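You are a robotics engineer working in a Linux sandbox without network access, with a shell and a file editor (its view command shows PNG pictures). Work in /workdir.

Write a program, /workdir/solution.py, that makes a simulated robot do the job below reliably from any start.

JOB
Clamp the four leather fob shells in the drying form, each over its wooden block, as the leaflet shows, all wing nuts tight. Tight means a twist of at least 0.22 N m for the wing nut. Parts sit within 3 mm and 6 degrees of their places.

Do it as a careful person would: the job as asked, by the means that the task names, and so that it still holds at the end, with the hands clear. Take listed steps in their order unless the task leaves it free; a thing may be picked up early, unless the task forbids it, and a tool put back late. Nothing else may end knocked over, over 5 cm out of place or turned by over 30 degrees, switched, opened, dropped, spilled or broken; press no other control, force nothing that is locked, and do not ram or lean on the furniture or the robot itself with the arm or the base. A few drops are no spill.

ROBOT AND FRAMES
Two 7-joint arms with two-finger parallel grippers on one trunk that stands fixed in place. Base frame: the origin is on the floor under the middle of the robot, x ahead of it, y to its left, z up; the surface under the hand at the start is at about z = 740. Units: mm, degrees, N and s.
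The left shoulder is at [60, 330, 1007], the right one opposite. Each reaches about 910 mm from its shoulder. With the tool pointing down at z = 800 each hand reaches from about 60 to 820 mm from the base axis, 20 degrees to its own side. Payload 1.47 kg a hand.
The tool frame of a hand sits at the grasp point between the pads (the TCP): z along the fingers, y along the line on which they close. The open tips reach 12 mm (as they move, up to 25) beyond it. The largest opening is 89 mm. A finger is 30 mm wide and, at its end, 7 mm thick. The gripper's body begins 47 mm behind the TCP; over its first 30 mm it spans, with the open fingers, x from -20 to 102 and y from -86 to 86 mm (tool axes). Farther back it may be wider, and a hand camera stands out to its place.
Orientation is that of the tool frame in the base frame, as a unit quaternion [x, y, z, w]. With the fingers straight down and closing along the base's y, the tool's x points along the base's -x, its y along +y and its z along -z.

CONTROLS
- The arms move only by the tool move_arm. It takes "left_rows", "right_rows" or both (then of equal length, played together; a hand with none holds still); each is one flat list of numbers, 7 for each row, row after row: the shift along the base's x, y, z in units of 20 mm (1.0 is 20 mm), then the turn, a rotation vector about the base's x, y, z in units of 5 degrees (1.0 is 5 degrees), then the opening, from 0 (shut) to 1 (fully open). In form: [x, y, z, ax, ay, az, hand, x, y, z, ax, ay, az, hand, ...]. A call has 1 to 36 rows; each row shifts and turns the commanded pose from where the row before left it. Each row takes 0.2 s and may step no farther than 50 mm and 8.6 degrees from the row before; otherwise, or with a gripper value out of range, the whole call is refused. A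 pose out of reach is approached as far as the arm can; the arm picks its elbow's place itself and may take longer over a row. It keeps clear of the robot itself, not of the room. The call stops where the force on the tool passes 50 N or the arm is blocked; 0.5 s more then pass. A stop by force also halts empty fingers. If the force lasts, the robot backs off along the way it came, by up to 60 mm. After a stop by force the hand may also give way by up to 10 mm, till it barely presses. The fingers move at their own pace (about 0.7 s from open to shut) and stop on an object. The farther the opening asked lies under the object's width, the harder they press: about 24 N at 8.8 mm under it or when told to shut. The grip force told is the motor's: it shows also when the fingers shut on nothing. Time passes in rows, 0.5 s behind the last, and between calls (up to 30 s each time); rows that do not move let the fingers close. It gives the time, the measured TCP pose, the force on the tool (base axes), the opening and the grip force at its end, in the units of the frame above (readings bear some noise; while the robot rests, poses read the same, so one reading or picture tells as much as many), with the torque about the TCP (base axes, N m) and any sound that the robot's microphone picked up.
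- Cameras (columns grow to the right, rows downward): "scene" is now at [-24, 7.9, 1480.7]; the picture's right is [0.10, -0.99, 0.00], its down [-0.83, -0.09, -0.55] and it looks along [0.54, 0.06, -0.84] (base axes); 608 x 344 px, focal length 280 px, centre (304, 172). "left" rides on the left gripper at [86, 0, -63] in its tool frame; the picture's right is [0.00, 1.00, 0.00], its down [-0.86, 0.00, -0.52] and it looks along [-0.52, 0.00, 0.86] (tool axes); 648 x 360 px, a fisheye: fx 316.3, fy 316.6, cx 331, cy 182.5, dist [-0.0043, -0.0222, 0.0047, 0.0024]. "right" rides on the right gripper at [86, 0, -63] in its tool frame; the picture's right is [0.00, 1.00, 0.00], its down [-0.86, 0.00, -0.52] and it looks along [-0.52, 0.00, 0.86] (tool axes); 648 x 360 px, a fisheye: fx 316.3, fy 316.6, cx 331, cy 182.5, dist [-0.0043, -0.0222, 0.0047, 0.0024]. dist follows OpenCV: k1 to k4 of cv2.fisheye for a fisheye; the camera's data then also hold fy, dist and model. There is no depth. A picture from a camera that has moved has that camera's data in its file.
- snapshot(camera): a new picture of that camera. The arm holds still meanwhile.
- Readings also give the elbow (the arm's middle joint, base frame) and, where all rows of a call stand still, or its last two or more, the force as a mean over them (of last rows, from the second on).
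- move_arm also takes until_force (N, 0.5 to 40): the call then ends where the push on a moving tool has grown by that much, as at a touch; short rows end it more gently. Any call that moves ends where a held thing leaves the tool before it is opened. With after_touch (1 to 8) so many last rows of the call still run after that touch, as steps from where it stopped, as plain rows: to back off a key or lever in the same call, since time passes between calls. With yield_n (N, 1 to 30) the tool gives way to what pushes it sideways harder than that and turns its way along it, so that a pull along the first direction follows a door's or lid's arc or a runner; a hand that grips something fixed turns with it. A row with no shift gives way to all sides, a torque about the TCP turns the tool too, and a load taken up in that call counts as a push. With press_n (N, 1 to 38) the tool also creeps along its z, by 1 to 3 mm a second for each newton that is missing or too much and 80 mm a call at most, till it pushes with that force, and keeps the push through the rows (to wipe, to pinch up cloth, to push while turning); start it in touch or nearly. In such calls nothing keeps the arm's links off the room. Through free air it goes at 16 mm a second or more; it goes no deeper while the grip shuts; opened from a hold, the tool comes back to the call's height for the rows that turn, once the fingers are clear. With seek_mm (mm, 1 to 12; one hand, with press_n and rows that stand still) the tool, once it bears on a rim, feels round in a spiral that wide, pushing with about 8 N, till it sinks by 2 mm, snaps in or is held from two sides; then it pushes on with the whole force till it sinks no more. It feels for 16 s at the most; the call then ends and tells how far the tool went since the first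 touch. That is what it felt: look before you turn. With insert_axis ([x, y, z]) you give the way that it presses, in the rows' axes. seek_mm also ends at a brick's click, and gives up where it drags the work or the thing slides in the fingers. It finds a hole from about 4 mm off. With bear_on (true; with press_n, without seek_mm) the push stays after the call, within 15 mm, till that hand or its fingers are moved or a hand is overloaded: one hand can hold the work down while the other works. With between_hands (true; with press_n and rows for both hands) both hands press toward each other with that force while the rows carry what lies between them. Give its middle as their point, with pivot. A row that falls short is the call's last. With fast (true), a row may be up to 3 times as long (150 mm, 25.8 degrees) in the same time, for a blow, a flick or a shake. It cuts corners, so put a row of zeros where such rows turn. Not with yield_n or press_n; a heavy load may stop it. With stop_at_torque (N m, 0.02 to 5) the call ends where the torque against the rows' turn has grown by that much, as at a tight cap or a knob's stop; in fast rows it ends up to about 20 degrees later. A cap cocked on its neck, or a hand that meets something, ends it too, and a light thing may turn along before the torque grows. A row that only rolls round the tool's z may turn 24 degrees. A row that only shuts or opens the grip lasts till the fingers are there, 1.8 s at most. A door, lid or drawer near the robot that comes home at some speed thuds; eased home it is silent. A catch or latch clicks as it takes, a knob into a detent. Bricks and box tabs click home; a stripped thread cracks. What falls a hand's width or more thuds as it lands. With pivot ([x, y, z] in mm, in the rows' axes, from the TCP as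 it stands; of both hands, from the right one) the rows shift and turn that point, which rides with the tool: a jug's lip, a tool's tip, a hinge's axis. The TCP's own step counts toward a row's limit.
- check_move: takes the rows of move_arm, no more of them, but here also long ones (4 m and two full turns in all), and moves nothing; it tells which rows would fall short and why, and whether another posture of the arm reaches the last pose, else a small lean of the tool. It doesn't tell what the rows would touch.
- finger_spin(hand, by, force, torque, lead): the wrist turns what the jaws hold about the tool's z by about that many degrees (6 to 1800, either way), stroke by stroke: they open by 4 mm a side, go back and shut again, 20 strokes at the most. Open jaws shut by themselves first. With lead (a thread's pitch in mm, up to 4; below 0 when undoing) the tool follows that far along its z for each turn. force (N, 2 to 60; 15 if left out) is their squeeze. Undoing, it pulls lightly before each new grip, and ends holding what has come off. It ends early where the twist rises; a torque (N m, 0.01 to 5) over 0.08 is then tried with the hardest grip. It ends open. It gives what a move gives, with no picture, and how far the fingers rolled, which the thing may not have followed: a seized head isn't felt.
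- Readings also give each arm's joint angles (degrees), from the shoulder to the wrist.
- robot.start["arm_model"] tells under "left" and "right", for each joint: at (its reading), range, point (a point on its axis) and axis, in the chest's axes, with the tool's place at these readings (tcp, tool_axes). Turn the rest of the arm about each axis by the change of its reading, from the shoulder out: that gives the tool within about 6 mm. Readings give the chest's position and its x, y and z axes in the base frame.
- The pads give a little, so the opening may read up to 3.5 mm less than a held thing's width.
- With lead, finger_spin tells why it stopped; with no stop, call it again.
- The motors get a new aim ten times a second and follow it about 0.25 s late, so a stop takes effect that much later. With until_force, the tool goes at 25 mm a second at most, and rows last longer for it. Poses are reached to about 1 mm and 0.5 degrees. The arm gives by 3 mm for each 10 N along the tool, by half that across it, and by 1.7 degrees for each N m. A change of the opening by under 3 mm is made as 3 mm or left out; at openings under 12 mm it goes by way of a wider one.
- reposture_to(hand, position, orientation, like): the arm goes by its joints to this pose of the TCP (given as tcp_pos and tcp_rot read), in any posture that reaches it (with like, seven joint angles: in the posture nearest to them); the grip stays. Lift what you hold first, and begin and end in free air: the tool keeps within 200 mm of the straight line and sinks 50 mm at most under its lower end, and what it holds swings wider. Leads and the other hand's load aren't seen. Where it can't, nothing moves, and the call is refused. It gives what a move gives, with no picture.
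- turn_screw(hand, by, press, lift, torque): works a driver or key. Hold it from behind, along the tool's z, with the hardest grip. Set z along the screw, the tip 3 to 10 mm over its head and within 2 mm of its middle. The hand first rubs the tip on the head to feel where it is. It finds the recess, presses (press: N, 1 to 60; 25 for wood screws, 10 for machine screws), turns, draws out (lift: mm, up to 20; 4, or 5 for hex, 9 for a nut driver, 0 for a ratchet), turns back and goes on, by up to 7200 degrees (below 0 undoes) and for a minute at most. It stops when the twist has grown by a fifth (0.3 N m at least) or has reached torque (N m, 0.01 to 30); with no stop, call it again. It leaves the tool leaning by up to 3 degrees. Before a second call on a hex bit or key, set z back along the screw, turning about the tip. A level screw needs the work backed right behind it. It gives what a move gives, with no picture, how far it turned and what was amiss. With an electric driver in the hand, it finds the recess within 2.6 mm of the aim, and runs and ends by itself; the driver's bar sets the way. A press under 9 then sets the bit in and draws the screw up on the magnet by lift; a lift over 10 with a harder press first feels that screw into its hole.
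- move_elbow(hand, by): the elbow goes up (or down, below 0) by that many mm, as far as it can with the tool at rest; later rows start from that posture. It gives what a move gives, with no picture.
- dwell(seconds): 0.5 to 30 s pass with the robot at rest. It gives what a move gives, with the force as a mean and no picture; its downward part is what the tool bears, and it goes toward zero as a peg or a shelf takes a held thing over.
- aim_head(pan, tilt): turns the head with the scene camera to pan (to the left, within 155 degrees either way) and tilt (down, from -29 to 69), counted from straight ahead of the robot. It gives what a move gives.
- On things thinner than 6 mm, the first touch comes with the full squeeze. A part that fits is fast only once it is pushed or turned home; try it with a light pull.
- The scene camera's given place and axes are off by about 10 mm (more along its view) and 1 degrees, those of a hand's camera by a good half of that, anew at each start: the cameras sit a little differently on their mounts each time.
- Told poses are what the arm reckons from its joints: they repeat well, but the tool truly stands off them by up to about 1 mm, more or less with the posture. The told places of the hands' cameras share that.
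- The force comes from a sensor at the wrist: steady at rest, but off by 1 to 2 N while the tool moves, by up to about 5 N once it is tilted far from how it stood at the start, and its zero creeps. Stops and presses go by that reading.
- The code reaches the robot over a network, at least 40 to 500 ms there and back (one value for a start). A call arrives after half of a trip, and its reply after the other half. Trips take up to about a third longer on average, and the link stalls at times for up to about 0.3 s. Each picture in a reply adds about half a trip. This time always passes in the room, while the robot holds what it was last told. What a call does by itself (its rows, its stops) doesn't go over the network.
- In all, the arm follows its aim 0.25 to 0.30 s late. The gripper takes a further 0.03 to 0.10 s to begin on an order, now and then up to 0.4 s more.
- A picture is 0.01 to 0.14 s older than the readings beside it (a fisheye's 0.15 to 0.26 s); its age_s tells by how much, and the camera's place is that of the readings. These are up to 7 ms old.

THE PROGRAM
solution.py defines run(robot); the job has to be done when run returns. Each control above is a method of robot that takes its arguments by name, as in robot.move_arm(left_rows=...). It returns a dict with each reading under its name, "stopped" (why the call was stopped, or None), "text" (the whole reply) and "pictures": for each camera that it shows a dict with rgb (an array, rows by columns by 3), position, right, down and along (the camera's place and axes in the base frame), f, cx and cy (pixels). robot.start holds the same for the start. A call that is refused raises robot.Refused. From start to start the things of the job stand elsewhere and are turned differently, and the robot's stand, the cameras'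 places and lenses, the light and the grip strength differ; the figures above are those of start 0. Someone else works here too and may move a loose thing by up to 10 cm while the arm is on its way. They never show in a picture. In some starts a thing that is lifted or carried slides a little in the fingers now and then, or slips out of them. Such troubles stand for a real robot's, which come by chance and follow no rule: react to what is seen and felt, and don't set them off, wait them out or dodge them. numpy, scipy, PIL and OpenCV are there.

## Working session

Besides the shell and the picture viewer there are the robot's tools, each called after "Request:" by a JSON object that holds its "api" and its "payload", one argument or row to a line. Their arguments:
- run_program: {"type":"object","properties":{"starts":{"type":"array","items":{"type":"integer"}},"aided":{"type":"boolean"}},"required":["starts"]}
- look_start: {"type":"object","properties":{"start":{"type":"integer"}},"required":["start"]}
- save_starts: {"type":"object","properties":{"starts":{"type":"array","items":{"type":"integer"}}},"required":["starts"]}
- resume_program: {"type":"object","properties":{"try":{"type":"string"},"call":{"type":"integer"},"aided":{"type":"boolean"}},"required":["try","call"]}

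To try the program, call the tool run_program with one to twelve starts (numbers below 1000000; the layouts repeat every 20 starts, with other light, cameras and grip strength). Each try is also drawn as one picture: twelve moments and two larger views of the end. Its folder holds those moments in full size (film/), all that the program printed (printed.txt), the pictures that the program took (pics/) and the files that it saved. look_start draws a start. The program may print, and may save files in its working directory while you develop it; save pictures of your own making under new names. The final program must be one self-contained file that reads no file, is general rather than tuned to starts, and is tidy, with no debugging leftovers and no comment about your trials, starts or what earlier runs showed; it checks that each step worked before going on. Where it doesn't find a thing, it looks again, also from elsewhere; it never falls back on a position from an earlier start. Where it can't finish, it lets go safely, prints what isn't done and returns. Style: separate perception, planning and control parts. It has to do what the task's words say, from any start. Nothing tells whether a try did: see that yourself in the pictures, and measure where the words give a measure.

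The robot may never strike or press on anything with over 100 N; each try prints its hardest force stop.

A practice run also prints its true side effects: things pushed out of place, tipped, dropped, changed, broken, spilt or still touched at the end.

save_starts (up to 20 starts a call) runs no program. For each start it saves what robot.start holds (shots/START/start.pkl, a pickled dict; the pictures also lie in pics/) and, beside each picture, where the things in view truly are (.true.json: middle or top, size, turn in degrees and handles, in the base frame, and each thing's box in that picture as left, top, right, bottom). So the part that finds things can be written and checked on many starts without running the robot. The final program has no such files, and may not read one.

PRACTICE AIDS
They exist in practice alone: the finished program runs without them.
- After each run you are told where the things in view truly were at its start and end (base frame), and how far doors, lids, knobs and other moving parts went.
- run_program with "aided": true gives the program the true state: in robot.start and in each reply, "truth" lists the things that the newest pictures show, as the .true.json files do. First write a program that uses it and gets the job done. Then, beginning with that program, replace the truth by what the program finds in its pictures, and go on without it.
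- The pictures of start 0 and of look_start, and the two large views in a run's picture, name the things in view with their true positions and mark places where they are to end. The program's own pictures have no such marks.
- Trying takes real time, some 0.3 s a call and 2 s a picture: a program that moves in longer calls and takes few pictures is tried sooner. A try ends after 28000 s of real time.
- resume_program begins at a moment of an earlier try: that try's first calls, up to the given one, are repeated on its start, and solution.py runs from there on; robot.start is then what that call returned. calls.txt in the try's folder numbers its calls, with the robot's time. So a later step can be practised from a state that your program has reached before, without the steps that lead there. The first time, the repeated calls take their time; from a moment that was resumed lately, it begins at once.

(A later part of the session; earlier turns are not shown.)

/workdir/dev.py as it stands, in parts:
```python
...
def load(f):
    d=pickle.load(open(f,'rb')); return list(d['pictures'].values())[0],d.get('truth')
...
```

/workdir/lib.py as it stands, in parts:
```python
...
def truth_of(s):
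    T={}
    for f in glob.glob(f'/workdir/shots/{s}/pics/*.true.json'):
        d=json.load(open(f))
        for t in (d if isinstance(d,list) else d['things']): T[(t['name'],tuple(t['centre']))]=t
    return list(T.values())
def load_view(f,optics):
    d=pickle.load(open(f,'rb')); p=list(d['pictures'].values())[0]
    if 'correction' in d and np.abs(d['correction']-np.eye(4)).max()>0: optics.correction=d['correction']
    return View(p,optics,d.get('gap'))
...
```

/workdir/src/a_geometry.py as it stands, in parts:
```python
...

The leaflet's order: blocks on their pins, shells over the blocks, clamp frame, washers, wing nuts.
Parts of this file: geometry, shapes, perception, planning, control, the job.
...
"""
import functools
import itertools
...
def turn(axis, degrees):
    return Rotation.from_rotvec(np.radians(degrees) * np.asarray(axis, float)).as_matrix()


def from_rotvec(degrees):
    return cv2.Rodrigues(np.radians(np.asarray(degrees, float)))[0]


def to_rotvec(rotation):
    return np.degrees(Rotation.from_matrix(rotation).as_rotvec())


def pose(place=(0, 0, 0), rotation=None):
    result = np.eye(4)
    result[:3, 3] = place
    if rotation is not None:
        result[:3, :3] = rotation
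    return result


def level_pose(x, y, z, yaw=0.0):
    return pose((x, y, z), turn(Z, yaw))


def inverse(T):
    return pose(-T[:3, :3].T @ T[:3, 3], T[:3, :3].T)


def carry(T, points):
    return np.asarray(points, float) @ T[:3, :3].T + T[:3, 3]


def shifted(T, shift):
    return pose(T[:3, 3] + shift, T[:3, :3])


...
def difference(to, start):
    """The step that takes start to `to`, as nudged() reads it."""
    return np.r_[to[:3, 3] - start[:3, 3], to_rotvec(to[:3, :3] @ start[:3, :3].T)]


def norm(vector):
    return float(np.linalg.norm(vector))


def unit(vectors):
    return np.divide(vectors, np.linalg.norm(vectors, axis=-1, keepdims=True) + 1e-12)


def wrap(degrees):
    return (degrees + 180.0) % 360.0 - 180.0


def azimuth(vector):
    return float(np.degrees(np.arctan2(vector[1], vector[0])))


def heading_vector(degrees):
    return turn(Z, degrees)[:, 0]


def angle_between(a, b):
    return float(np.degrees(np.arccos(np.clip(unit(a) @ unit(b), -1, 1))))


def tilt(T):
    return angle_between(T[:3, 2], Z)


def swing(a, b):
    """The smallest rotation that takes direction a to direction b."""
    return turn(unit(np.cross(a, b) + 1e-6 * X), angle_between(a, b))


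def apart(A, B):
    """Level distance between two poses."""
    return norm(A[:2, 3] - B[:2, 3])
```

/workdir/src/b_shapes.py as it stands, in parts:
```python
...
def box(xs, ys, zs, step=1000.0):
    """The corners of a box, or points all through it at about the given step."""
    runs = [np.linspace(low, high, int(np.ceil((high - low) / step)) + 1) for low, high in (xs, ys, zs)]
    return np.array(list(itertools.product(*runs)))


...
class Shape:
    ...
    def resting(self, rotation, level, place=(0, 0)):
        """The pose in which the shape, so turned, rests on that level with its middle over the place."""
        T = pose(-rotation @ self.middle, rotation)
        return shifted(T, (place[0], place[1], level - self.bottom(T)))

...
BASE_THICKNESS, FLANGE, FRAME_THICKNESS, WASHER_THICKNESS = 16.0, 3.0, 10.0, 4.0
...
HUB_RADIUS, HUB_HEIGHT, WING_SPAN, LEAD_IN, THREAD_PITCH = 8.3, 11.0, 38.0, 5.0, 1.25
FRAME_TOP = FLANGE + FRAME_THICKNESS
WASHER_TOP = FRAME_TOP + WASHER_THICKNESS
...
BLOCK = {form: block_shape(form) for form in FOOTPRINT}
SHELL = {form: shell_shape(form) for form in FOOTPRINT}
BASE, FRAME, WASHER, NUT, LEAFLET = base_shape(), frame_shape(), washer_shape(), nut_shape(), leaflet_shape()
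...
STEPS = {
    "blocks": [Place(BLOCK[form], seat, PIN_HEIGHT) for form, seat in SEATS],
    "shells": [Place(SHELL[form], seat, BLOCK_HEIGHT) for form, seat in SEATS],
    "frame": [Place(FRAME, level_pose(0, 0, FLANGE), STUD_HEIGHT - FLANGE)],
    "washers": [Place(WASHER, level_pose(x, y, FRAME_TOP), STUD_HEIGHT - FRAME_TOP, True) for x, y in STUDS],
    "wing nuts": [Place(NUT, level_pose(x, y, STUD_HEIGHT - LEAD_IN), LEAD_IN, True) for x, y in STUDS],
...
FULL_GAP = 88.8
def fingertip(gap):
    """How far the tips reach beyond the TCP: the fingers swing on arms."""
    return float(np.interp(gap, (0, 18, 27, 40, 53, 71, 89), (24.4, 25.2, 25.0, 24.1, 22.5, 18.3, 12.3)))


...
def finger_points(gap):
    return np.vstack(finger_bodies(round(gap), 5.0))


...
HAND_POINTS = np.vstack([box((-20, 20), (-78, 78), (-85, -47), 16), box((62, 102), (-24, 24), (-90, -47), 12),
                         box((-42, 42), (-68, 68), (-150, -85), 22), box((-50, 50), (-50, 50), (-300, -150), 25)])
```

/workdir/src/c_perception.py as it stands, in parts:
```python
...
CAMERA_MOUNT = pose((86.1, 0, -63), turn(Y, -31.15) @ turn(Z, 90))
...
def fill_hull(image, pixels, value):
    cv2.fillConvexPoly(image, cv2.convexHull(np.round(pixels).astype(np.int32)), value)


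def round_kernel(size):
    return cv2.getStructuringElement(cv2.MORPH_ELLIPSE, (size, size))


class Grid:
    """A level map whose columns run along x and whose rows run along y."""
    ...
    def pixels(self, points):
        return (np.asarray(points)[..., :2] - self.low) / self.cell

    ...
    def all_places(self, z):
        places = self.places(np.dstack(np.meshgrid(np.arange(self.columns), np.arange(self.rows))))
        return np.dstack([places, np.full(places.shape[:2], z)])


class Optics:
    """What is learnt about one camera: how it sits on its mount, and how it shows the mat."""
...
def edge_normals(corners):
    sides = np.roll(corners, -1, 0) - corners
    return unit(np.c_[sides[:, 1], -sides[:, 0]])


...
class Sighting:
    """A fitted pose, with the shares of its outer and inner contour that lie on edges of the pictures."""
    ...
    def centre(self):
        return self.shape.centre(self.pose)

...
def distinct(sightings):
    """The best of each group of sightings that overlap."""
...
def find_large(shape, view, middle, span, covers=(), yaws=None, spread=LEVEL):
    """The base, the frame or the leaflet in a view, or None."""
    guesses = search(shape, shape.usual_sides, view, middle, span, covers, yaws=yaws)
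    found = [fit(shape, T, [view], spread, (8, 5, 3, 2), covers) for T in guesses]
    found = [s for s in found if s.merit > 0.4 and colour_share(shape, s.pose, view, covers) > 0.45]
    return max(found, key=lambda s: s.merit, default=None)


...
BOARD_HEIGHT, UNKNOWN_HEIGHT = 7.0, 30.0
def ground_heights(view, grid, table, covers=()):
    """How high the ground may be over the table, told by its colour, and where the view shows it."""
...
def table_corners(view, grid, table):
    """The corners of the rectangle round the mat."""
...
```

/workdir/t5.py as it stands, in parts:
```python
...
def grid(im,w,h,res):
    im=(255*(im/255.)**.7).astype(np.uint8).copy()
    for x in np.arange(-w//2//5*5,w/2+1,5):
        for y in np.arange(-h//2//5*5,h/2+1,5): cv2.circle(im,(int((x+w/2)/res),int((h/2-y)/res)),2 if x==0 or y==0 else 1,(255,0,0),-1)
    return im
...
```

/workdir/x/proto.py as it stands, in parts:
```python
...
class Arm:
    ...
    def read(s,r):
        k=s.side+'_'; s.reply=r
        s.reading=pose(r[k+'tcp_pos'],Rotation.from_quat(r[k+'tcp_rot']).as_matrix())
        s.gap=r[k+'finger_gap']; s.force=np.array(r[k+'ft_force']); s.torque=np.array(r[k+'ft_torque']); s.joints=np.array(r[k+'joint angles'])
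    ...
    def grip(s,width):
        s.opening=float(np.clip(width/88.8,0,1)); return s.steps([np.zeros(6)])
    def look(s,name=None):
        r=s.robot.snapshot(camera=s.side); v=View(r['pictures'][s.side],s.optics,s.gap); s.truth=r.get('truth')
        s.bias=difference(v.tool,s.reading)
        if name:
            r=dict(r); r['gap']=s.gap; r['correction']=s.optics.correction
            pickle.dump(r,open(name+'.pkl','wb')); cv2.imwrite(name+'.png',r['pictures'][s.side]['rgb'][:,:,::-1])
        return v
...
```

```bash
cd /workdir && cat > src/d_planning.py <<'E'


# ======================================================================================
# Planning: where there is room, how a part is held, and the way there
# ======================================================================================

SIDES = {"left": 1, "right": -1}
SHOULDER = {side: np.array([60.0, 330.0 * sign, 1007.0]) for side, sign in SIDES.items()}
UPPER_ARM, FOREARM, WRIST_OFFSET, HAND_LENGTH, PEDESTAL_RADIUS = 297.7, 351.2, 76.0, 247.0, 85.0
WRIST_POINTS = box((-45, 45), (-45, 45), (-62, 0), 45)
FINGERS_DOWN = np.diag([1.0, -1.0, -1.0])
TABLE_HEIGHT, WALL_HEIGHT = 740.0, 2000.0
UPRIGHT = 35  # A part that is tilted less than this stands on its foot.
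LEAN_RANGE = (-20, 85)
DETOUR = 60.0  # The cost of putting a part down to take it anew.
ROW_SHIFT, ROW_TURN = 45.0, 8.0


def hand_pose(place, facing, lean=0.0):
    """Fingers down, with the camera on the side `facing`. A lean swings the fingers to that side."""
    return pose(place, turn(Z, facing) @ FINGERS_DOWN @ turn(Y, lean))


def facing_of(tool):
    return azimuth(tool[:3, 1]) + 90


def bearing(side, place):
    return azimuth(np.asarray(place)[:2] - SHOULDER[side][:2])


def twist_of(side, tool):
    """How far the hand is turned from facing away from its shoulder."""
    return wrap(facing_of(tool) - bearing(side, tool[:3, 3]))


def posture(side, tool):
    """With the elbow up: how near the arm is to its limits of reach, bend and roll (1 is at them), and its wrist."""
    along = tool[:3, 2]
    root = tool[:3, 3] - HAND_LENGTH * along - SHOULDER[side]
    offset = unit(root * (1, 1, 0))
    for _ in range(4):
        wrist = root - WRIST_OFFSET * offset
        stretch = norm(wrist)
        cosine = (FOREARM ** 2 + stretch ** 2 - UPPER_ARM ** 2) / (2 * FOREARM * stretch)
        slope = np.arcsin(wrist[2] / stretch) - np.arccos(min(cosine, 1)) - np.radians(12.75)
        forearm = unit(wrist * (1, 1, 0)) * np.cos(slope) + Z * np.sin(slope)
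        offset = unit(forearm - along * (forearm @ along))
    bend, roll = angle_between(forearm, along), azimuth(offset @ tool[:3, :3]) * SIDES[side]
    loads = [(stretch - 560) / 78, (220 - stretch) / 95, (45 - bend) / 27, (roll - 90) / 78, (-roll - 90) / 62]
    return np.maximum(loads, 0), SHOULDER[side] + wrist


@dataclass
class Hold:
    """A part between the fingers: its pose in the tool frame, and its width there."""

    shape: Shape
    grip: np.ndarray
    width: float

    def tool_for(self, T):
        return T @ inverse(self.grip)

    @property
    def points(self):
        return carry(self.grip, box(*zip(self.shape.points.min(0), self.shape.points.max(0)), 10))

    @property
    def righting_lean(self):
        """The hand's lean at which the part is upright."""
        return (np.degrees(np.arctan2(self.grip[0, 2], -self.grip[2, 2])) + 110) % 360 - 110

    def put_down_leans(self):
        """The leans at which the part, let go, ends upright or else nearer to it, and the detours that takes."""
        for detours, (wanted, slack) in enumerate(((self.righting_lean, self.shape.topple),
                                                   (self.righting_lean - 90, 20)), 1):
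            leans = [lean for lean in np.clip(wanted - np.linspace(0, slack, 5), *LEAN_RANGE)
                     if abs(lean - wanted) <= slack + 1e-6]
            yield from ((detours, lean) for lean in dict.fromkeys(leans))
        yield 3, 0.0


class World:
    """What is known of the table and the things on it."""

    def __init__(self):
        self.table = TABLE_HEIGHT
        self.grid = Grid((-150, -1100), (1400, 1100), 3.0)
        self.ground = np.full((self.grid.rows, self.grid.columns), UNKNOWN_HEIGHT, np.float32)
        self.walls = np.zeros_like(self.ground)
        self.base = self.leaflet = None
        self.loose = []  # Sightings of the parts that are yet to be fitted.
        self.fitted = {}  # For each filled place, its part's pose in the base's frame.

    def fitted_things(self):
        return [(place.shape, self.base @ T) for place, T in self.fitted.items()]

    def things(self, without=None):
        large = [(shape, T) for shape, T in ((BASE, self.base), (LEAFLET, self.leaflet)) if T is not None]
        return large + self.fitted_things() + [(s.shape, s.pose) for s in self.loose if s is not without]

    def fence_in(self, corners):
        """Take all beyond the table's sides and far edge for a wall, and mark the arms' pedestals."""
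        normals = edge_normals(corners)
        normals *= np.sign(((corners - corners.mean(0)) * normals).sum(1, keepdims=True))
        places = self.grid.all_places(0)[..., :2]
        for corner, normal in zip(corners, normals):
            if normal[0] > normals[:, 0].min():
                self.walls[(places - corner) @ normal > -10] = WALL_HEIGHT
        for shoulder in SHOULDER.values():
            self.walls[np.linalg.norm(places - shoulder[:2], axis=2) < PEDESTAL_RADIUS] = WALL_HEIGHT

    def map_ground(self, view):
        heights, known = ground_heights(view, self.grid, self.table, self.things())
        sight = self.grid.all_places(self.table) - view.eye
        known &= np.linalg.norm(sight[..., :2], axis=2) < -1.7 * sight[..., 2]
        self.ground[known] = heights[known]

    def note(self, sightings):
        """Take in newly seen loose parts. Of two accounts of one spot, the clearer stays."""
        fitted = [Sighting(shape, T) for shape, T in self.fitted_things()]
        new = [s for s in sightings if not any(s.shape is f.shape and norm(s.centre - f.centre) < 6 for f in fitted)]
        self.loose = distinct(new + self.loose)

    def forget(self, part):
        self.loose = [s for s in self.loose if s is not part]

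    def level_under(self, point):
        """The height of the table there, or of the form."""
        if np.all(np.abs(carry(inverse(self.base), point)[:2]) < BASE.points.max(0)[:2]):
            return self.base[2, 3] + FRAME_TOP * (STEPS["frame"][0] in self.fitted)
        return self.table + BOARD_HEIGHT / 2


class Relief:
    """The heights of all that a hand might meet: `close` for the fingers, `wide` with a margin all round."""

    def __init__(self, world, without=None):
        self.world, self.grid = world, world.grid
        things = np.zeros_like(world.ground)
        bodies = [carry(T, body) for shape, T in world.things(without) for body in shape.bodies]
        for body in sorted(bodies, key=lambda points: points[:, 2].max()):
            fill_hull(things, self.grid.pixels(body), float(body[:, 2].max() - world.table))
        self.close = world.table + np.maximum(things, np.minimum(world.ground, BOARD_HEIGHT))
        self.wide = world.table + cv2.dilate(np.maximum.reduce([things, world.ground, world.walls]), round_kernel(7))

    def room(self, points, heights):
        cells = np.clip(np.round(self.grid.pixels(points)).astype(int), 0, (self.grid.columns - 1, self.grid.rows - 1))
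        return (points[:, 2] - heights[cells[:, 1], cells[:, 0]]).min()

    def arm_room(self, tool, wrist, more_points=np.zeros((0, 3))):
        return self.room(np.vstack([carry(tool, HAND_POINTS), carry(tool, more_points), wrist + WRIST_POINTS]), self.wide)

    def cost(self, side, tool):
        """How awkward the pose is for the arm; infinite if it is out of reach or there is no room for the hand."""
        loads, wrist = posture(side, tool)
        room = self.arm_room(tool, wrist) if loads.max() <= 1 else -1
        return loads.sum() + 20 * np.sum(loads ** 5) + max(25 - room, 0) / 3 if room >= 0 else np.inf

    def free_spots(self, radius, spacing=14):
        """Places on the mat with nothing within the radius."""
        distance = cv2.distanceTransform((self.wide <= self.world.table).astype(np.uint8), cv2.DIST_L2, 3)
        rows, columns = np.nonzero(distance[::spacing, ::spacing] * self.grid.cell > radius)
        return self.grid.places(np.c_[columns, rows] * spacing)


def cheapest(options):
    """Of tuples that begin with a cost, the cheapest that is possible, or None."""
    return min((option for option in options if option[0] < np.inf), key=lambda option: option[0], default=None)


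def rows_between(a, b):
    step = difference(b, a)
    return int(np.ceil(max(norm(step[:3]) / ROW_SHIFT, norm(step[3:]) / ROW_TURN)))


def blend(side, start, goal):
    """Poses from start to goal that keep off the shoulder and never wind the wrist through its limit."""
    ends = (start, goal)
    twists = np.array([twist_of(side, T) for T in ends])
    leans = np.array([to_rotvec(hand_pose(0, facing_of(T))[:3, :3].T @ T[:3, :3]) for T in ends])
    inner = min(280, *(norm(T[:2, 3] - SHOULDER[side][:2]) for T in ends))
    turned = abs(twists[1] - twists[0] + wrap(bearing(side, goal[:3, 3]) - bearing(side, start[:3, 3])))
    count = max(rows_between(start, goal), int(np.hypot(turned, norm(leans[1] - leans[0])) / ROW_TURN + 1))
    poses = []
    for share in np.linspace(0, 1, count + 1):
        weights = np.array([1 - share, share])
        place = weights @ [start[:3, 3], goal[:3, 3]]
        outward = (place - SHOULDER[side]) * (1, 1, 0)
        place += unit(outward) * max(inner - norm(outward), 0)
        poses.append(hand_pose(place, bearing(side, place) + weights @ twists) @ pose(0, from_rotvec(weights @ leans)))
    return poses


def drawn_in(side, tool, by):
    """The pose with the fingers straight down, nearer to the shoulder by that much."""
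    outward = (tool[:3, 3] - SHOULDER[side]) * (1, 1, 0)
    return hand_pose(tool[:3, 3] - unit(outward) * min(by, norm(outward) - 280), facing_of(tool))


def route(side, start, goal, carried, relief, margin=15.0):
    """Poses that take the tool and the carried points up, across and down again."""
    allowed = max(1.05, *(posture(side, T)[0].max() for T in (start, goal)))
    ceiling = max(start[2, 3], goal[2, 3], relief.world.table + 260)
    options = []
    for by in (None, 0, 120, 260):
        stations = [start, goal] if by is None else [start, drawn_in(side, start, by), drawn_in(side, goal, by), goal]
        way = [T for a, b in zip(stations, stations[1:]) for T in blend(side, a, b)]
        needs = np.array([T[2, 3] + margin - relief.arm_room(T, posture(side, T)[1], carried) for T in way])
        level = needs[needs <= ceiling].max(initial=0)
        way = [shifted(T, Z * max(level - T[2, 3], 0)) for T in way]
        faults = np.sum(needs > ceiling) + sum(posture(side, T)[0].max() > allowed for T in way)
        options.append((100 * faults + len(way) + level / 20, way))
    way = cheapest(options)[1]
    rise = way[:1] * 2 if rows_between(start, way[0]) and way[0][2, 3] > start[2, 3] + 2 else []
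    descent = [way[-1], goal] if way[-1][2, 3] > goal[2, 3] + 2 else [goal]
    return rise + way[1:-1] + (way[-1:] if len(descent) > 1 else []) + descent


def parking(side, relief):
    """A pose that leaves the form and the scene camera's view free."""
    headings = SIDES[side] * np.arange(25, -6, -10)
    poses = [hand_pose((*(SHOULDER[side] + 400 * heading_vector(h))[:2], 980), h) for h in headings]
    beside = box((-60, 60), (-130, 130), (0, 0), 20)
    return next((T for T in poses if relief.room(carry(T, beside), relief.wide) > 0), poses[-1])


def aimed(target, distance, facing, lean):
    """The tool's pose when its camera looks at the target from that distance."""
    camera = hand_pose(0, facing, lean) @ CAMERA_MOUNT
    return hand_pose(np.asarray(target) - camera[:3, 3] - distance * camera[:3, 2], facing, lean)


def viewpoint(side, relief, target, distance, facing, lean=0.0):
    """Cost and pose for a look at the target, as near to the facing and lean as is easy, or None."""
    options = []
    for turned, leaned in itertools.product(range(-180, 180, 30), (0, 15, -15, 30, 45)):
        tool = aimed(target, distance, facing + turned, lean + leaned)
        fingers_free = relief.room(carry(tool, finger_points(FULL_GAP)), relief.wide) > 10
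        options.append((relief.cost(side, tool) + abs(turned) / 20 + abs(leaned) / 4 if fingers_free else np.inf, tool))
    return cheapest(options)


def side_step(side, relief, tool, distance=75.0):
    """A pose beside this one for a second look."""
    steps = [tool[:3, :3] @ direction * (1, 1, 0) for direction in (Y, -Y, (Y - X) / 1.4, (-Y - X) / 1.4)]
    poses = [shifted(tool, distance * step) for step in steps]
    return (cheapest((relief.cost(side, T) + k / 2, T) for k, T in enumerate(poses)) or (0, tool))[1]


@dataclass
class Grasp:
    side: str
    tool: np.ndarray
    hold: Hold
    opening: float
    detours: int = 0


def holds(part):
    """Cost, tool pose and width for each way to take the part."""
    shape, T = part.shape, part.pose
    standing, points = tilt(T) < UPRIGHT, carry(T, shape.points)
    if shape in (FRAME, WASHER):
        styles = [(0, 0, 0), (0, 25, 6), (0, -18, 6)] if shape is WASHER and standing else [(0, 0, 0)]
    elif standing:
        styles = [(0, 0, 0), (0.35, 0, 5), (-0.35, 0, 5), (0, 25, 6), (0, -18, 6)]
    else:
        styles = [(0.8 if tilt(T) < 135 else 0, 0, 0), (0.4, -30, 8), (0, 0, 4), (0, 25, 8)]
    closings = [(T[:3, :3] @ heading_vector(heading), cost) for heading, cost in shape.closings]
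    closings += [] if standing else [(unit(T[:3, 2] * (1, 1, 0)), 10)] * (tilt(T) < 135)
    for (across, cost), sign, (offset, lean, more) in itertools.product(closings, (1, -1), styles):
        if abs(across[2]) > 0.6:
            continue
        down = -T[:3, 2] if standing else unit(across * across[2] - Z)
        axes = np.column_stack([np.cross(sign * across, down), sign * across, down])
        origin = carry(T, shape.waist if standing else shape.middle)
        local = (points - origin) @ axes
        depth = local[:, 2].max() - (shape.grip_height + FLANGE * (shape.dome is not None) if standing else 0.5)
        ahead = offset * np.ptp(local[:, 0]) / 2
        between = local[(np.abs(local[:, 0] - ahead) < 15) & (local[:, 2] < depth), 1]
        width = np.ptp(between)
        if width < FULL_GAP - 8:
            tip = pose((ahead, (between.min() + between.max()) / 2, depth - 5 * abs(np.sin(np.radians(lean)))), turn(Y, lean))
            yield cost + more, pose(origin, axes) @ tip @ pose((10 * np.sign(lean), 0, -fingertip(width))), width


def plan_placing(side, hold, place, relief):
    """Cost and pose in the base's frame for putting the held part straight into its place, or None."""
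    if abs(hold.righting_lean) > UPRIGHT:
        return None
    base = relief.world.base
    return cheapest((relief.cost(side, hold.tool_for(base @ T)), T) for T in place.poses())


def plan_grasp(part, place, relief, bias=lambda side, tool: 0):
    """The best way to take the part for this place, or None. The relief leaves the part out."""
    options = []
    for (cost, tool, width), side in itertools.product(holds(part), SIDES):
        cost += relief.cost(side, tool) + bias(side, tool)
        if cost < np.inf:
            openings = [min(width + spare, FULL_GAP) for spare in (16, 12, 8)]
            rooms = [relief.room(carry(tool, finger_points(gap)), relief.close) for gap in openings]
            cramped, opening = cheapest((2 * k + 3 * max(-1 - room, 0), gap)
                                        for k, (room, gap) in enumerate(zip(rooms, openings)))
            options.append((cost + cramped, Grasp(side, tool, Hold(part.shape, inverse(tool) @ part.pose, width), opening)))
    best = (np.inf, None)
    for cost, grasp in sorted(options, key=lambda option: option[0]):
        if cost < best[0]:
            placing = plan_placing(grasp.side, grasp.hold, place, relief)
            grasp.detours = 0 if placing else next(grasp.hold.put_down_leans())[0]
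            best = min(best, (cost + (placing[0] if placing else DETOUR * grasp.detours), grasp), key=lambda o: o[0])
    return best[1]


def settled(shape, T, level):
    """How a part that is let go in this pose comes to lie."""
    up = T[:3, 2]
    lies = Z if tilt(T) < shape.topple + 1 else -Z if tilt(T) > 135 else unit(up * (1, 1, 0))
    return shape.resting(swing(up, lies) @ T[:3, :3], level, shape.centre(T))


def plan_put_down(side, tool, hold, place, relief):
    """The tool's pose for setting the held part on free mat, so that it can be taken better, or None."""
    world, shape = relief.world, hold.shape
    spots = sorted(relief.free_spots(shape.radius + 22),
                   key=lambda spot: norm(spot - tool[:2, 3]) + norm(spot - world.base[:2, 3]))[:60]
    fallback = None
    for detours, lean in hold.put_down_leans():
        options = []
        for spot, twist in itertools.product(spots, range(-140, 141, 20)):
            turned = hand_pose(0, bearing(side, spot) + twist, lean) @ hold.grip
            goal = hold.tool_for(shape.resting(turned[:3, :3], world.table, spot))
            drop = max(world.table - carry(goal, finger_points(hold.width))[:, 2].min(), 0)
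            goal = shifted(goal, Z * drop)
            options.append((relief.cost(side, goal) + apart(goal, tool) / 100 + apart(goal, world.base) / 100
                            + abs(twist - twist_of(side, tool)) / 60, goal))
        for cost, goal in sorted(options, key=lambda option: option[0])[:40]:
            if cost < np.inf:
                fallback = goal if fallback is None else fallback
                grasp = plan_grasp(Sighting(shape, settled(shape, goal @ hold.grip, world.table)), place, relief)
                if grasp and grasp.detours < detours:
                    return goal
    return fallback


def turning_pose(stud, facing):
    """The hand on a wing nut; `stud` is the stud's point in the base's top face."""
    return hand_pose(stud + Z * (WASHER_TOP + HUB_HEIGHT + fingertip(WING_SPAN)), facing)


def plan_strokes(place, relief, bias=lambda side, tool: 0):
    """Cost, side and the facing at which the half turns of a wing nut end, or None."""
    stud = carry(relief.world.base, place.pose[:3, 3] * (1, 1, 0))
    options = []
    for side, twist in itertools.product(SIDES, range(-150, -29, 20)):
        sweep = [turning_pose(stud, bearing(side, stud) + twist + more) for more in range(0, 181, 20)]
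        options.append((max(relief.cost(side, T) for T in sweep) + bias(side, sweep[0]), side, facing_of(sweep[0])))
    return cheapest(options)


def plan_pull(world):
    """How far the base has to come toward the robot so that the hands can work at all of its studs."""
    for distance in range(0, 41, 5):
        moved = copy.copy(world)
        moved.base = shifted(world.base, -X * distance)
        relief = Relief(moved)
        if all(plan_strokes(place, relief) for place in STEPS["wing nuts"]):
            break
    return distance
E
sed -i 's/^import functools/import copy\nimport functools/' src/a_geometry.py
cat > t22.py <<'E'
from lib import *
NAME={'oval form block':BLOCK['oval'],'square form block':BLOCK['square'],'oval leather shell':SHELL['oval'],'square leather shell':SHELL['square'],'clamp frame':FRAME,'brass washer':WASHER,'wing nut':NUT}
def tr(s):
    if not 1<=s<=12: return truth_of(s)
    t=pickle.load(open(f'v/truth{s+20}.pk','rb')); return list(t.values()) if isinstance(t,dict) else t
def world_of(s):
    w=World(); t=tr(s); b=[x for x in t if x['name']=='drying form base'][0]
    w.base=level_pose(*b['centre'][:2],756,b['yaw'])
    v=load_view(f'runs/009_start{s+20}/scene.pkl',Optics()); v.gap=None
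    w.fence_in(table_corners(v,w.grid,740))
    for x in t:
        if x['name'] in NAME:
            sh=NAME[x['name']]; R=turn(Z,x['yaw'])@turn(X,x['tilt']); T=pose(0,R); T=shifted(T,np.array(x['centre'])-sh.centre(T))
            if x['tilt']>35: T=sh.resting(R,x['foot_top_z'][0],x['centre'])
            w.loose.append(Sighting(sh,T,1,1,1))
    w.leaflet=find_large(LEAFLET,v,(800,0,740),400,w.things(),yaws=(-40,41),spread=(25,25,3,.1,1,6)).pose
    w.map_ground(v)
    return w
if __name__=='__main__':
  for s in map(int,sys.argv[1:]):
    w=world_of(s); t0=time.time(); pull=plan_pull(w); w.base=shifted(w.base,-X*pull); print('layout',s,'pull',pull,'t %.1f'%(time.time()-t0))
    for name,places in STEPS.items():
        out=[]
        for pl in places:
            c=[p for p in w.loose if p.shape is pl.shape]
            if not c: continue
            part=c[0]; t0=time.time()
            for k in range(4):
                rel=Relief(w,part); g=plan_grasp(part,pl,rel)
                if g is None: out.append('NONE%s'%part.centre); break
                out.append('%s tw%d l%d w%.0f/%.0f d%d'%(g.side[0],twist_of(g.side,g.tool),g.hold.righting_lean,g.hold.width,g.opening,g.detours))
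                w.forget(part)
                if g.detours==0:
                    c,L=plan_placing(g.side,g.hold,pl,rel); goal=g.hold.tool_for(w.base@L)
                    r=route(g.side,shifted(g.tool,Z*20),shifted(goal,Z*(pl.entry+20)),np.vstack([g.hold.points,finger_points(g.hold.width)]),rel)
                    out[-1]+=' ->tw%d c%.0f n%d z%d'%(twist_of(g.side,goal),c,len(r),max(T[2,3] for T in r)); w.fitted[pl]=L; break
                goal=plan_put_down(g.side,g.tool,g.hold,pl,rel)
                if goal is None: out.append('NOPUT'); break
                r=route(g.side,shifted(g.tool,Z*20),shifted(goal,Z*20),np.vstack([g.hold.points,finger_points(g.hold.width)]),rel)
                out[-1]+=' put%s tw%d lean%d tilt%d n%d z%d'%(goal[:3,3].round(),twist_of(g.side,goal),tilt(goal)*-1+180,tilt(goal@g.hold.grip),len(r),max(T[2,3] for T in r))
                part=Sighting(part.shape,settled(part.shape,goal@g.hold.grip,740),1,1,1); w.loose.append(part)
            out[-1]+=' %.1fs'%(time.time()-t0)
        print('  ',name,' | '.join(out))
    rel=Relief(w); print('   strokes',[(lambda p:p and (p[1][0],round(p[0]),round(wrap(p[2]-bearing(p[1],carry(w.base,pl.pose[:3,3]))))))(plan_strokes(pl,rel)) for pl in STEPS['wing nuts']],[parking(sd,rel)[:2,3].round().tolist() for sd in SIDES])
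E
python3 t22.py 5 7 2
```

```text
layout 5 pull 10 t 0.3
   blocks l tw50 l0 w35/51 d0 ->tw-63 c3 n19 z813 0.1s | r tw2 l0 w52/68 d0 ->tw-29 c4 n10 z813 0.0s | l tw-47 l25 w57/73 d0 ->tw18 c7 n11 z829 0.0s | l tw45 l0 w33/49 d0 ->tw-69 c0 n21 z828 0.0s
   shells l tw91 l0 w41/57 d0 ->tw-63 c3 n28 z828 0.1s | l tw-74 l0 w39/55 d1 put[564. 496. 768.] tw-80 lean0 tilt0 n10 z813 | l tw10 l-18 w58/74 d0 ->tw-155 c17 n31 z829 0.3s | r tw-26 l25 w41/57 d0 ->tw55 c2 n14 z833 0.0s | l tw-89 l0 w39/55 d0 ->tw-69 c0 n11 z828 0.0s
   frame r tw51 l0 w21/37 d0 ->tw56 c3 n7 z845 0.0s
   washers r tw-5 l0 w24/40 d0 ->tw-84 c1 n11 z828 0.1s | r tw55 l-18 w24/40 d0 ->tw-133 c1 n22 z832 0.1s | r tw-34 l0 w24/40 d0 ->tw-87 c0 n7 z828 0.0s | r tw-63 l25 w24/40 d0 ->tw-8 c4 n13 z832 0.1s
   wing nuts r tw-137 l121 w38/54 d2 put[ 564. -469.  769.] tw-80 lean31 tilt90 n12 z815 | r tw-79 l90 w38/54 d1 put[ 805. -587.  765.] tw-20 lean76 tilt14 n12 z786 | r tw-20 l25 w38/54 d0 ->tw65 c0 n18 z841 0.8s | r tw-4 l-18 w38/54 d0 ->tw-133 c1 n14 z840 0.0s
   strokes [('r', 1, -90), ('l', 0, -90), ('r', 0, -90), ('l', 20, -90)] [[446.0, 434.0], [423.0, -499.0]]
layout 7 pull 0 t 0.1
   blocks l tw-105 l0 w35/47 d0 ->tw-62 c0 n9 z813 0.0s | r tw-77 l0 w33/49 d0 ->tw54 c0 n15 z814 0.0s | l tw-63 l25 w35/51 d0 ->tw108 c2 n22 z868 0.1s | l tw-79 l0 w33/49 d0 ->tw-69 c0 n8 z828 0.0s
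   shells l tw79 l0 w41/57 d0 ->tw-62 c0 n28 z828 0.1s | l tw-67 l0 w39/55 d0 ->tw-64 c0 n11 z830 0.0s | l tw27 l0 w41/57 d0 ->tw108 c0 n15 z829 0.0s | l tw76 l0 w39/55 d0 ->tw-69 c0 n28 z828 0.1s
   frame r tw44 l0 w21/37 d0 ->tw49 c0 n7 z845 0.0s
   washers r tw-53 l0 w24/40 d0 ->tw-60 c0 n9 z828 0.1s | l tw83 l0 w24/40 d0 ->tw-75 c0 n18 z828 0.1s | r tw-47 l0 w24/40 d0 ->tw-64 c0 n6 z828 0.1s | l tw-44 l25 w24/40 d0 ->tw72 c0 n23 z839 0.1s
   wing nuts l tw-20 l90 w38/54 d1 put[ 358. -416.  767.] tw-40 lean69 tilt21 n14 z812 | r tw90 l-18 w38/54 d0 ->tw90 c0 n13 z840 0.8s | l tw48 l25 w38/54 d0 ->tw74 c0 n12 z841 0.0s | r tw-4 l0 w38/54 d0 ->tw-64 c0 n7 z837 0.0s | r tw-74 l-4 w22/38 d1 put[ 731. -275.  766.] tw-98 lean0 tilt89 n7 z810 | r tw-98 l0 w22/38 d1 put[ 731. -275.  766.] tw-98 lean0 tilt89 n1 z785 | r tw-98 l180 w22/38 d2 put[ 529. -501.  778.] tw-101 lean75 tilt90 n14 z824 | r tw79 l-30 w22/38 d1 put[ 606. -427.  768.] tw79 lean0 tilt89 n5 z789 6.2s
   strokes [('r', 0, -90), ('l', 0, -90), ('l', 0, -90), ('l', 0, -90)] [[423.0, 499.0], [458.0, -365.0]]
layout 2 pull 0 t 0.1
   blocks l tw106 l0 w35/51 d0 ->tw-42 c0 n27 z828 0.1s | r tw-109 l0 w52/68 d0 ->tw-29 c1 n14 z826 0.0s | l tw34 l0 w57/73 d0 ->tw35 c0 n8 z826 0.0s | r tw14 l0 w52/68 d0 ->tw-40 c0 n14 z827 0.0s
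   shells l tw76 l0 w41/57 d0 ->tw-42 c0 n26 z828 0.1s | l tw80 l0 w39/55 d0 ->tw-47 c0 n27 z828 0.1s | l tw64 l-18 w41/57 d0 ->tw-53 c0 n26 z831 0.1s | l tw71 l-18 w39/55 d0 ->tw-49 c0 n26 z831 0.1s
   frame r tw38 l0 w21/37 d0 ->tw55 c0 n7 z845 0.0s
   washers l tw66 l0 w24/40 d0 ->tw-73 c0 n17 z828 0.1s | l tw61 l0 w24/40 d0 ->tw64 c1 n10 z828 0.1s | l tw55 l0 w24/40 d0 ->tw83 c0 n7 z828 0.1s | l tw81 l0 w24/40 d0 ->tw-61 c0 n19 z837 0.1s
   wing nuts r tw-22 l90 w38/54 d1 put[ 807. -459.  765.] tw-40 lean76 tilt14 n26 z815 | r tw-40 l25 w38/54 d0 ->tw-82 c0 n15 z920 0.6s | l tw55 l0 w38/54 d0 ->tw64 c1 n11 z837 0.0s
   strokes [('l', 3, -110), ('r', 0, -90), ('l', 0, -90), ('l', 0, -90)] [[423.0, 499.0], [446.0, -434.0]]
```

```bash
cd /workdir && python3 - <<'E'
import re
s=open('src/d_planning.py').read()
old=s[s.index("    @property\n    def righting_lean"):s.index("class World:")]
new='''    @property
    def upright(self):
        """Whether the part stands about upright when the fingers point down."""
        return angle_between(self.grip[:3, 2], -Z) < UPRIGHT

    def put_down_leans(self):
        """Leans of the hand at which the part, let go, ends upright, or else on its side, or else as it is.

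        Yields the detours that are then needed in all, and the leans with their costs.
        """
        up = self.grip[:3, 2]
        righting = (np.degrees(np.arctan2(up[0], -up[2])) + 110) % 360 - 110
        for detours, wanted, slack in ((1, righting, self.shape.topple), (2, righting - 90, 20)):
            leans = np.unique(np.clip(wanted - np.linspace(0, slack, 5), *LEAN_RANGE))
            leans = [(lean, 8 * ((wanted - lean) / slack) ** 2) for lean in leans if abs(wanted - lean) < slack + 0.1]
            if leans and abs(up[1]) < 0.5:
                yield detours, leans
        yield 3, [(0.0, 0.0)]


'''
s=s.replace(old,new)
s=s.replace("    if abs(hold.righting_lean) > UPRIGHT:\n","    if not hold.upright:\n")
s=s.replace("    opening: float\n    detours: int = 0\n","    opening: float\n    cost: float\n    detours: int = 0\n")
old=s[s.index("            options.append((cost + cramped, Grasp("):s.index("def settled(")]
new='''            options.append(Grasp(side, tool, Hold(part.shape, inverse(tool) @ part.pose, width), opening, cost + cramped))
    best = None
    for grasp in sorted(options, key=lambda option: option.cost):
        if best is None or grasp.cost < best.cost:
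            placing = plan_placing(grasp.side, grasp.hold, place, relief)
            grasp.detours = 0 if placing else next(grasp.hold.put_down_leans())[0]
            grasp.cost += placing[0] if placing else DETOUR * grasp.detours
            best = grasp if best is None or grasp.cost < best.cost else best
    return best


'''
s=s.replace(old,new)
old=s[s.index("def plan_put_down("):s.index("def turning_pose(")]
new='''def plan_put_down(side, tool, hold, place, relief):
    """The tool's pose for setting the held part on free mat, so that it can be taken better, or None."""
    world, shape, fingers = relief.world, hold.shape, finger_points(hold.width)
    spots = sorted(relief.free_spots(shape.radius + 22),
                   key=lambda spot: norm(spot - tool[:2, 3]) + norm(spot - world.base[:2, 3]))[:40]
    plans = []
    for detours, leans in hold.put_down_leans():
        options = []
        for (lean, cost), spot, twist in itertools.product(leans, spots, range(-140, 141, 20)):
            turned = hand_pose(0, bearing(side, spot) + twist, lean) @ hold.grip
            goal = hold.tool_for(shape.resting(turned[:3, :3], world.table, spot))
            drop = max(world.table - carry(goal, fingers)[:, 2].min(), 0)
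            goal = shifted(goal, Z * drop)
            way = (apart(goal, tool) + apart(goal, world.base)) / 150 + abs(twist - twist_of(side, tool)) / 90
            options.append((relief.cost(side, goal) + cost + drop + way, goal))
        for rank, (cost, goal) in enumerate(sorted(options, key=lambda option: option[0])[:120]):
            if cost == np.inf or (rank > 15 and plans and cheapest(plans)[0] < DETOUR * detours):
                break
            grasp = plan_grasp(Sighting(shape, settled(shape, goal @ hold.grip, world.table)), place, relief)
            plans.append((cost + (grasp.cost if grasp else 5 * DETOUR), goal))
        if plans and cheapest(plans)[0] < DETOUR * detours:
            break
    return cheapest(plans)[1] if plans else None


'''
s=s.replace(old,new)
s=s.replace("        if all(plan_strokes(place, relief) for place in STEPS[\"wing nuts\"]):\n","        plans = [plan_strokes(place, relief) for place in STEPS[\"wing nuts\"]]\n        if all(plan and plan[0] < 6 for plan in plans):\n")
open('src/d_planning.py','w').write(s)
s=open('t22.py').read()
s=s.replace("g=plan_grasp(part,pl,rel)","g=plan_grasp(part,pl,rel,lambda sd,T:12*(sd!=cur)); cur=g.side if g else cur").replace("    w=world_of(s); t0","    cur='left'; w=world_of(s); t0").replace("g.hold.righting_lean","np.degrees(np.arctan2(g.hold.grip[0,2],-g.hold.grip[2,2]))")
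s=s.replace("        print('  ',name,' | '.join(out))","        print('  ',name,' | '.join(o for o in out if name=='wing nuts' or not re.match(r'. tw\\S+ l0 .* d0 .* c[0-4] ',o)))").replace("from lib import *","from lib import *\nimport re")
open('t22.py','w').write(s)
E
python3 t22.py 1 2 3 4 5 6 7 8 9 10 11 12 | grep -v '^   [a-z]* $' | cut -c1-520
```

```text
layout 1 pull 0 t 0.1
   blocks l tw55 l-18 w52/68 d0 ->tw-129 c1 n28 z824 0.1s
   shells l tw-64 l-18 w41/57 d0 ->tw-44 c0 n13 z831 0.0s
   washers l tw-48 l25 w24/40 d0 ->tw52 c0 n18 z832 0.1s | l tw36 l25 w24/40 d0 ->tw76 c1 n10 z832 0.1s | l tw-27 l25 w24/40 d0 ->tw-61 c0 n6 z832 0.0s | l tw-1 l25 w24/40 d0 ->tw69 c0 n16 z841 0.1s
   wing nuts r tw147 l89 w38/54 d1 put[ 726. -395.  769.] tw60 lean62 tilt28 n16 z816 | r tw60 l0 w38/54 d0 ->tw-70 c0 n18 z871 0.8s | r tw7 l0 w38/54 d0 ->tw21 c0 n12 z837 0.0s
   strokes [('r', 3, -130), ('r', 0, -90), ('l', 1, -90), ('l', 0, -90)] [[446.0, 434.0], [423.0, -499.0]]
layout 2 pull 0 t 0.1
   blocks l tw59 l-18 w33/49 d0 ->tw-47 c0 n22 z831 0.1s
   shells l tw64 l-18 w41/57 d0 ->tw-53 c0 n26 z831 0.1s | l tw71 l-18 w39/55 d0 ->tw-49 c0 n26 z831 0.1s
   wing nuts r tw-22 l89 w38/54 d1 put[ 724. -337.  769.] tw-40 lean62 tilt28 n21 z809 | r tw-39 l0 w38/54 d0 ->tw7 c0 n14 z959 0.8s | r tw-21 l0 w38/54 d0 ->tw-76 c0 n11 z837 0.0s
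   strokes [('l', 3, -110), ('r', 0, -90), ('l', 0, -90), ('l', 0, -90)] [[423.0, 499.0], [446.0, -434.0]]
layout 3 pull 0 t 0.1
   washers l tw58 l0 w24/40 d0 ->tw-85 c5 n17 z828 0.1s | l tw-44 l25 w24/40 d0 ->tw77 c0 n23 z841 0.1s
   wing nuts l tw-150 l59 w38/54 d1 put[ 686. -158.  768.] tw-40 lean46 tilt14 n33 z819 | r tw87 l0 w38/54 d0 ->tw5 c0 n11 z837 0.8s | r tw-18 l0 w38/54 d0 ->tw-74 c4 n12 z837 0.0s | r tw-4 l0 w38/54 d0 ->tw-88 c0 n10 z837 0.0s
   strokes [('r', 0, -90), ('l', 0, -90), ('r', 0, -90), ('l', 0, -90)] [[423.0, 499.0], [458.0, -365.0]]
layout 4 pull 0 t 0.1
   washers l tw51 l0 w24/40 d0 ->tw-64 c6 n14 z828 0.1s | l tw39 l25 w24/40 d0 ->tw67 c0 n12 z841 0.1s
   wing nuts r tw-30 l89 w38/54 d1 put[ 690. -416.  767.] tw-81 lean69 tilt21 n16 z813 | r tw-79 l0 w38/54 d0 ->tw-61 c4 n12 z837 0.8s | l tw42 l0 w38/54 d0 ->tw38 c0 n12 z837 0.0s | l tw51 l24 w38/54 d0 ->tw-61 c0 n15 z841 0.1s
   strokes [('r', 3, -90), ('l', 0, -90), ('l', 0, -90), ('l', 0, -90)] [[423.0, 499.0], [458.0, -365.0]]
layout 5 pull 30 t 0.7
   blocks l tw78 l25 w52/68 d0 ->tw25 c2 n10 z817 0.0s | l tw43 l0 w35/51 d0 ->tw109 c11 n11 z828 0.0s
   shells l tw-74 l25 w39/55 d0 ->tw-64 c7 n13 z832 0.0s | l tw35 l-18 w41/57 d0 ->tw110 c2 n14 z832 0.0s
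   washers l tw-34 l25 w24/40 d0 ->tw0 c3 n9 z832 0.1s | l tw-8 l25 w24/40 d0 ->tw76 c0 n17 z832 0.1s | r tw-63 l25 w24/40 d0 ->tw20 c2 n17 z832 0.1s
   wing nuts r tw-137 l121 w38/54 d2 put[ 648. -469.  769.] tw-80 lean31 tilt90 n12 z815 | r tw-79 l90 w38/54 d1 put[ 650. -544.  769.] tw-80 lean62 tilt28 n8 z789 | r tw-80 l0 w38/54 d0 ->tw-84 c0 n12 z837 1.5s | r tw-4 l-18 w38/54 d0 ->tw-134 c1 n14 z840 0.0s
   strokes [('r', 0, -90), ('l', 0, -90), ('r', 0, -90), ('l', 6, -90)] [[446.0, 434.0], [423.0, -499.0]]
layout 6 pull 0 t 0.1
   blocks l tw12 l-18 w52/68 d0 ->tw35 c0 n11 z831 0.0s
   shells l tw10 l-18 w41/57 d0 ->tw-61 c0 n21 z831 0.0s
   washers l tw48 l25 w24/40 d0 ->tw80 c0 n13 z841 0.1s
   wing nuts r tw-63 l89 w38/54 d1 put[ 688. -334.  769.] tw-80 lean62 tilt28 n13 z815 | r tw-79 l0 w38/54 d0 ->tw-86 c0 n10 z837 0.8s | r tw-19 l0 w38/54 d0 ->tw-78 c0 n12 z837 0.0s | r tw-5 l0 w38/54 d0 ->tw-61 c0 n7 z837 0.0s | r tw-9 l89 w38/46 d1 put[ 727. -335.  769.] tw-60 lean62 tilt28 n17 z815 | r tw-60 l24 w38/54 d0 ->tw47 c0 n32 z841 1.0s
   strokes [('r', 0, -90), ('r', 0, -90), ('l', 0, -90), ('l', 0, -90)] [[423.0, 499.0], [458.0, -365.0]]
layout 7 pull 0 t 0.1
   blocks l tw7 l-18 w33/49 d0 ->tw115 c0 n15 z817 0.1s | l tw-63 l24 w35/51 d0 ->tw108 c2 n22 z868 0.1s
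   washers l tw-44 l25 w24/40 d0 ->tw72 c0 n23 z839 0.1s
   wing nuts l tw-20 l89 w38/54 d1 put[ 357. -418.  769.] tw-40 lean62 tilt28 n13 z811 | r tw90 l-18 w38/54 d0 ->tw90 c0 n13 z840 0.8s | r tw-18 l-18 w38/54 d0 ->tw130 c1 n25 z840 0.1s | r tw-4 l0 w38/54 d0 ->tw-64 c0 n7 z837 0.0s | r tw-165 l89 w38/54 d1 put[ 523. -460.  769.] tw-81 lean62 tilt28 n16 z812 | r tw-80 l25 w38/54 d0 ->tw15 c2 n23 z853 0.8s
   strokes [('r', 0, -90), ('l', 0, -90), ('l', 0, -90), ('l', 0, -90)] [[423.0, 499.0], [458.0, -365.0]]
layout 8 pull 0 t 0.1
   washers l tw-42 l24 w24/40 d0 ->tw68 c0 n22 z839 0.1s
   wing nuts l tw-106 l89 w38/54 d1 put[ 638. -134.  769.] tw40 lean62 tilt28 n38 z824 | l tw40 l25 w38/54 d0 ->tw56 c0 n5 z841 0.7s | l tw51 l25 w38/54 d0 ->tw69 c0 n13 z841 0.0s
   strokes [('r', 0, -90), ('l', 0, -90), ('l', 0, -90), ('l', 0, -90)] [[423.0, 499.0], [458.0, -365.0]]
layout 9 pull 0 t 0.1
   blocks l tw23 l-18 w57/73 d0 ->tw40 c0 n8 z815 0.0s
   shells l tw29 l-18 w41/57 d0 ->tw119 c1 n13 z831 0.0s
   washers l tw48 l25 w24/40 d0 ->tw82 c0 n13 z841 0.1s
   wing nuts l tw-142 l59 w38/54 d1 put[ 630. -176.  768.] tw40 lean46 tilt14 n42 z819 | r tw-15 l0 w38/54 d0 ->tw-82 c0 n9 z837 0.8s | r tw-19 l0 w38/54 d0 ->tw-73 c0 n12 z837 0.0s
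   strokes [('r', 0, -90), ('l', 0, -90), ('l', 0, -90), ('l', 0, -90)] [[423.0, 499.0], [458.0, -365.0]]
layout 10 pull 0 t 0.1
   blocks l tw77 l25 w52/68 d0 ->tw39 c1 n15 z816 0.0s | l tw23 l-17 w57/73 d0 ->tw-147 c4 n28 z830 0.1s
   shells l tw-53 l-18 w39/55 d0 ->tw129 c2 n23 z831 0.1s
   washers l tw-57 l25 w24/40 d0 ->tw-17 c2 n10 z832 0.1s | l tw-32 l25 w24/40 d0 ->tw62 c1 n28 z832 0.1s | l tw23 l25 w24/40 d0 ->tw47 c0 n7 z832 0.1s | r tw-4 l0 w24/40 d0 ->tw-61 c5 n12 z837 0.1s
   wing nuts r tw100 l89 w38/54 d1 put[ 729. -460.  769.] tw-60 lean62 tilt28 n38 z809 | r tw-59 l0 w38/54 d0 ->tw-73 c0 n10 z837 0.8s | r tw-3 l0 w38/54 d0 ->tw-65 c0 n12 z837 0.0s | r tw7 l0 w38/54 d0 ->tw43 c0 n10 z837 0.0s | r tw-23 l89 w38/54 d1 put[ 729. -500.  767.] tw-60 lean69 tilt21 n14 z813 | r tw-60 l24 w38/54 d0 ->tw58 c0 n25 z853 0.8s
   strokes [('r', 0, -90), ('r', 0, -90), ('r', 0, -90), ('l', 0, -90)] [[446.0, 434.0], [423.0, -499.0]]
layout 11 pull 0 t 0.1
   blocks l tw7 l-18 w52/68 d0 ->tw33 c0 n14 z829 0.0s
   shells l tw71 l-18 w39/55 d0 ->tw-62 c0 n27 z831 0.1s
   wing nuts l tw-26 l89 w38/54 d1 put[ 638. -217.  769.] tw40 lean62 tilt28 n28 z824 | r tw-13 l0 w38/54 d0 ->tw-34 c0 n7 z837 0.8s | r tw-21 l0 w38/54 d0 ->tw-86 c0 n12 z837 0.0s
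   strokes [('l', 0, -90), ('r', 0, -90), ('l', 0, -90), ('l', 0, -90)] [[423.0, 499.0], [458.0, -365.0]]
layout 12 pull 0 t 0.1
   blocks l tw-49 l-18 w57/73 d0 ->tw42 c4 n12 z816 0.0s | l tw-27 l-18 w52/68 d0 ->tw36 c0 n11 z830 0.0s
   washers l tw-52 l25 w24/40 d0 ->tw42 c1 n17 z832 0.1s | l tw33 l25 w24/40 d0 ->tw91 c1 n13 z832 0.1s | l tw0 l25 w24/40 d0 ->tw-72 c0 n11 z832 0.1s
   wing nuts r tw-71 l89 w38/54 d1 put[ 727. -587.  769.] tw-40 lean62 tilt28 n13 z813 | r tw-40 l25 w38/54 d0 ->tw-79 c0 n12 z841 0.8s | r tw5 l0 w38/54 d0 ->tw-74 c0 n12 z837 0.0s
   strokes [('r', 0, -90), ('r', 0, -90), ('r', 1, -90), ('l', 0, -90)] [[446.0, 434.0], [423.0, -499.0]]
```

```bash
cd /workdir && cat > t23.py <<'E'
from lib import *
d=pickle.load(open('runs/009_start23/left_cal0.pkl','rb')); print([k for k in d], d.get('text'))
for f in sorted(glob.glob('runs/009_start2[35]/*_*.pkl'))[:20]:
    d=pickle.load(open(f,'rb')); side=os.path.basename(f).split('_')[0]
    if side+'_tcp_pos' not in d: continue
    T=pose(d[side+'_tcp_pos'],Rotation.from_quat(d[side+'_tcp_rot']).as_matrix()); v=load_view(f,Optics())
    print(f[-18:],T[:3,:3].T@difference(v.tool,T)[:3],difference(v.tool,T)[3:])
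print({k:v for k,v in d['pictures'][side].items() if k!='rgb'})
E
python3 t23.py; grep -n "cal\b\|base" runs/009_start23/printed.txt | head -5 | cut -c1-200
```

```text
['stopped', 'text', 'taken', 'truth', 'pictures', 'gap', 'correction'] taken
{'position': array([508.8, -21.8, 968.1]), 'right': array([ 0.49, -0.87,  0.  ]), 'down': array([-0.87, -0.49,  0.11]), 'along': array([-0.09, -0.05, -0.99]), 'f': 316.3, 'cx': 331.0, 'cy': 182.5, 'fy': 316.6, 'dist': array([-0.  , -0.02,  0.  ,  0.  ]), 'model': 'fisheye', 'age_s': 0.226}
7:[28.2] left base p [576.72  62.88 960.74] face 139.5 gap 88.8 grip 0.1 F [ 0.   0.  -0.2] T [0.   0.01 0.  ] q7 169.9 None 
12:[61.2] right base p [563.79  41.7  957.42] face -136.2 gap 88.8 grip 0.1 F [-0.3 -0.2 -0.6] T [ 0.02 -0.01 -0.01] q7 171.2 None 
```

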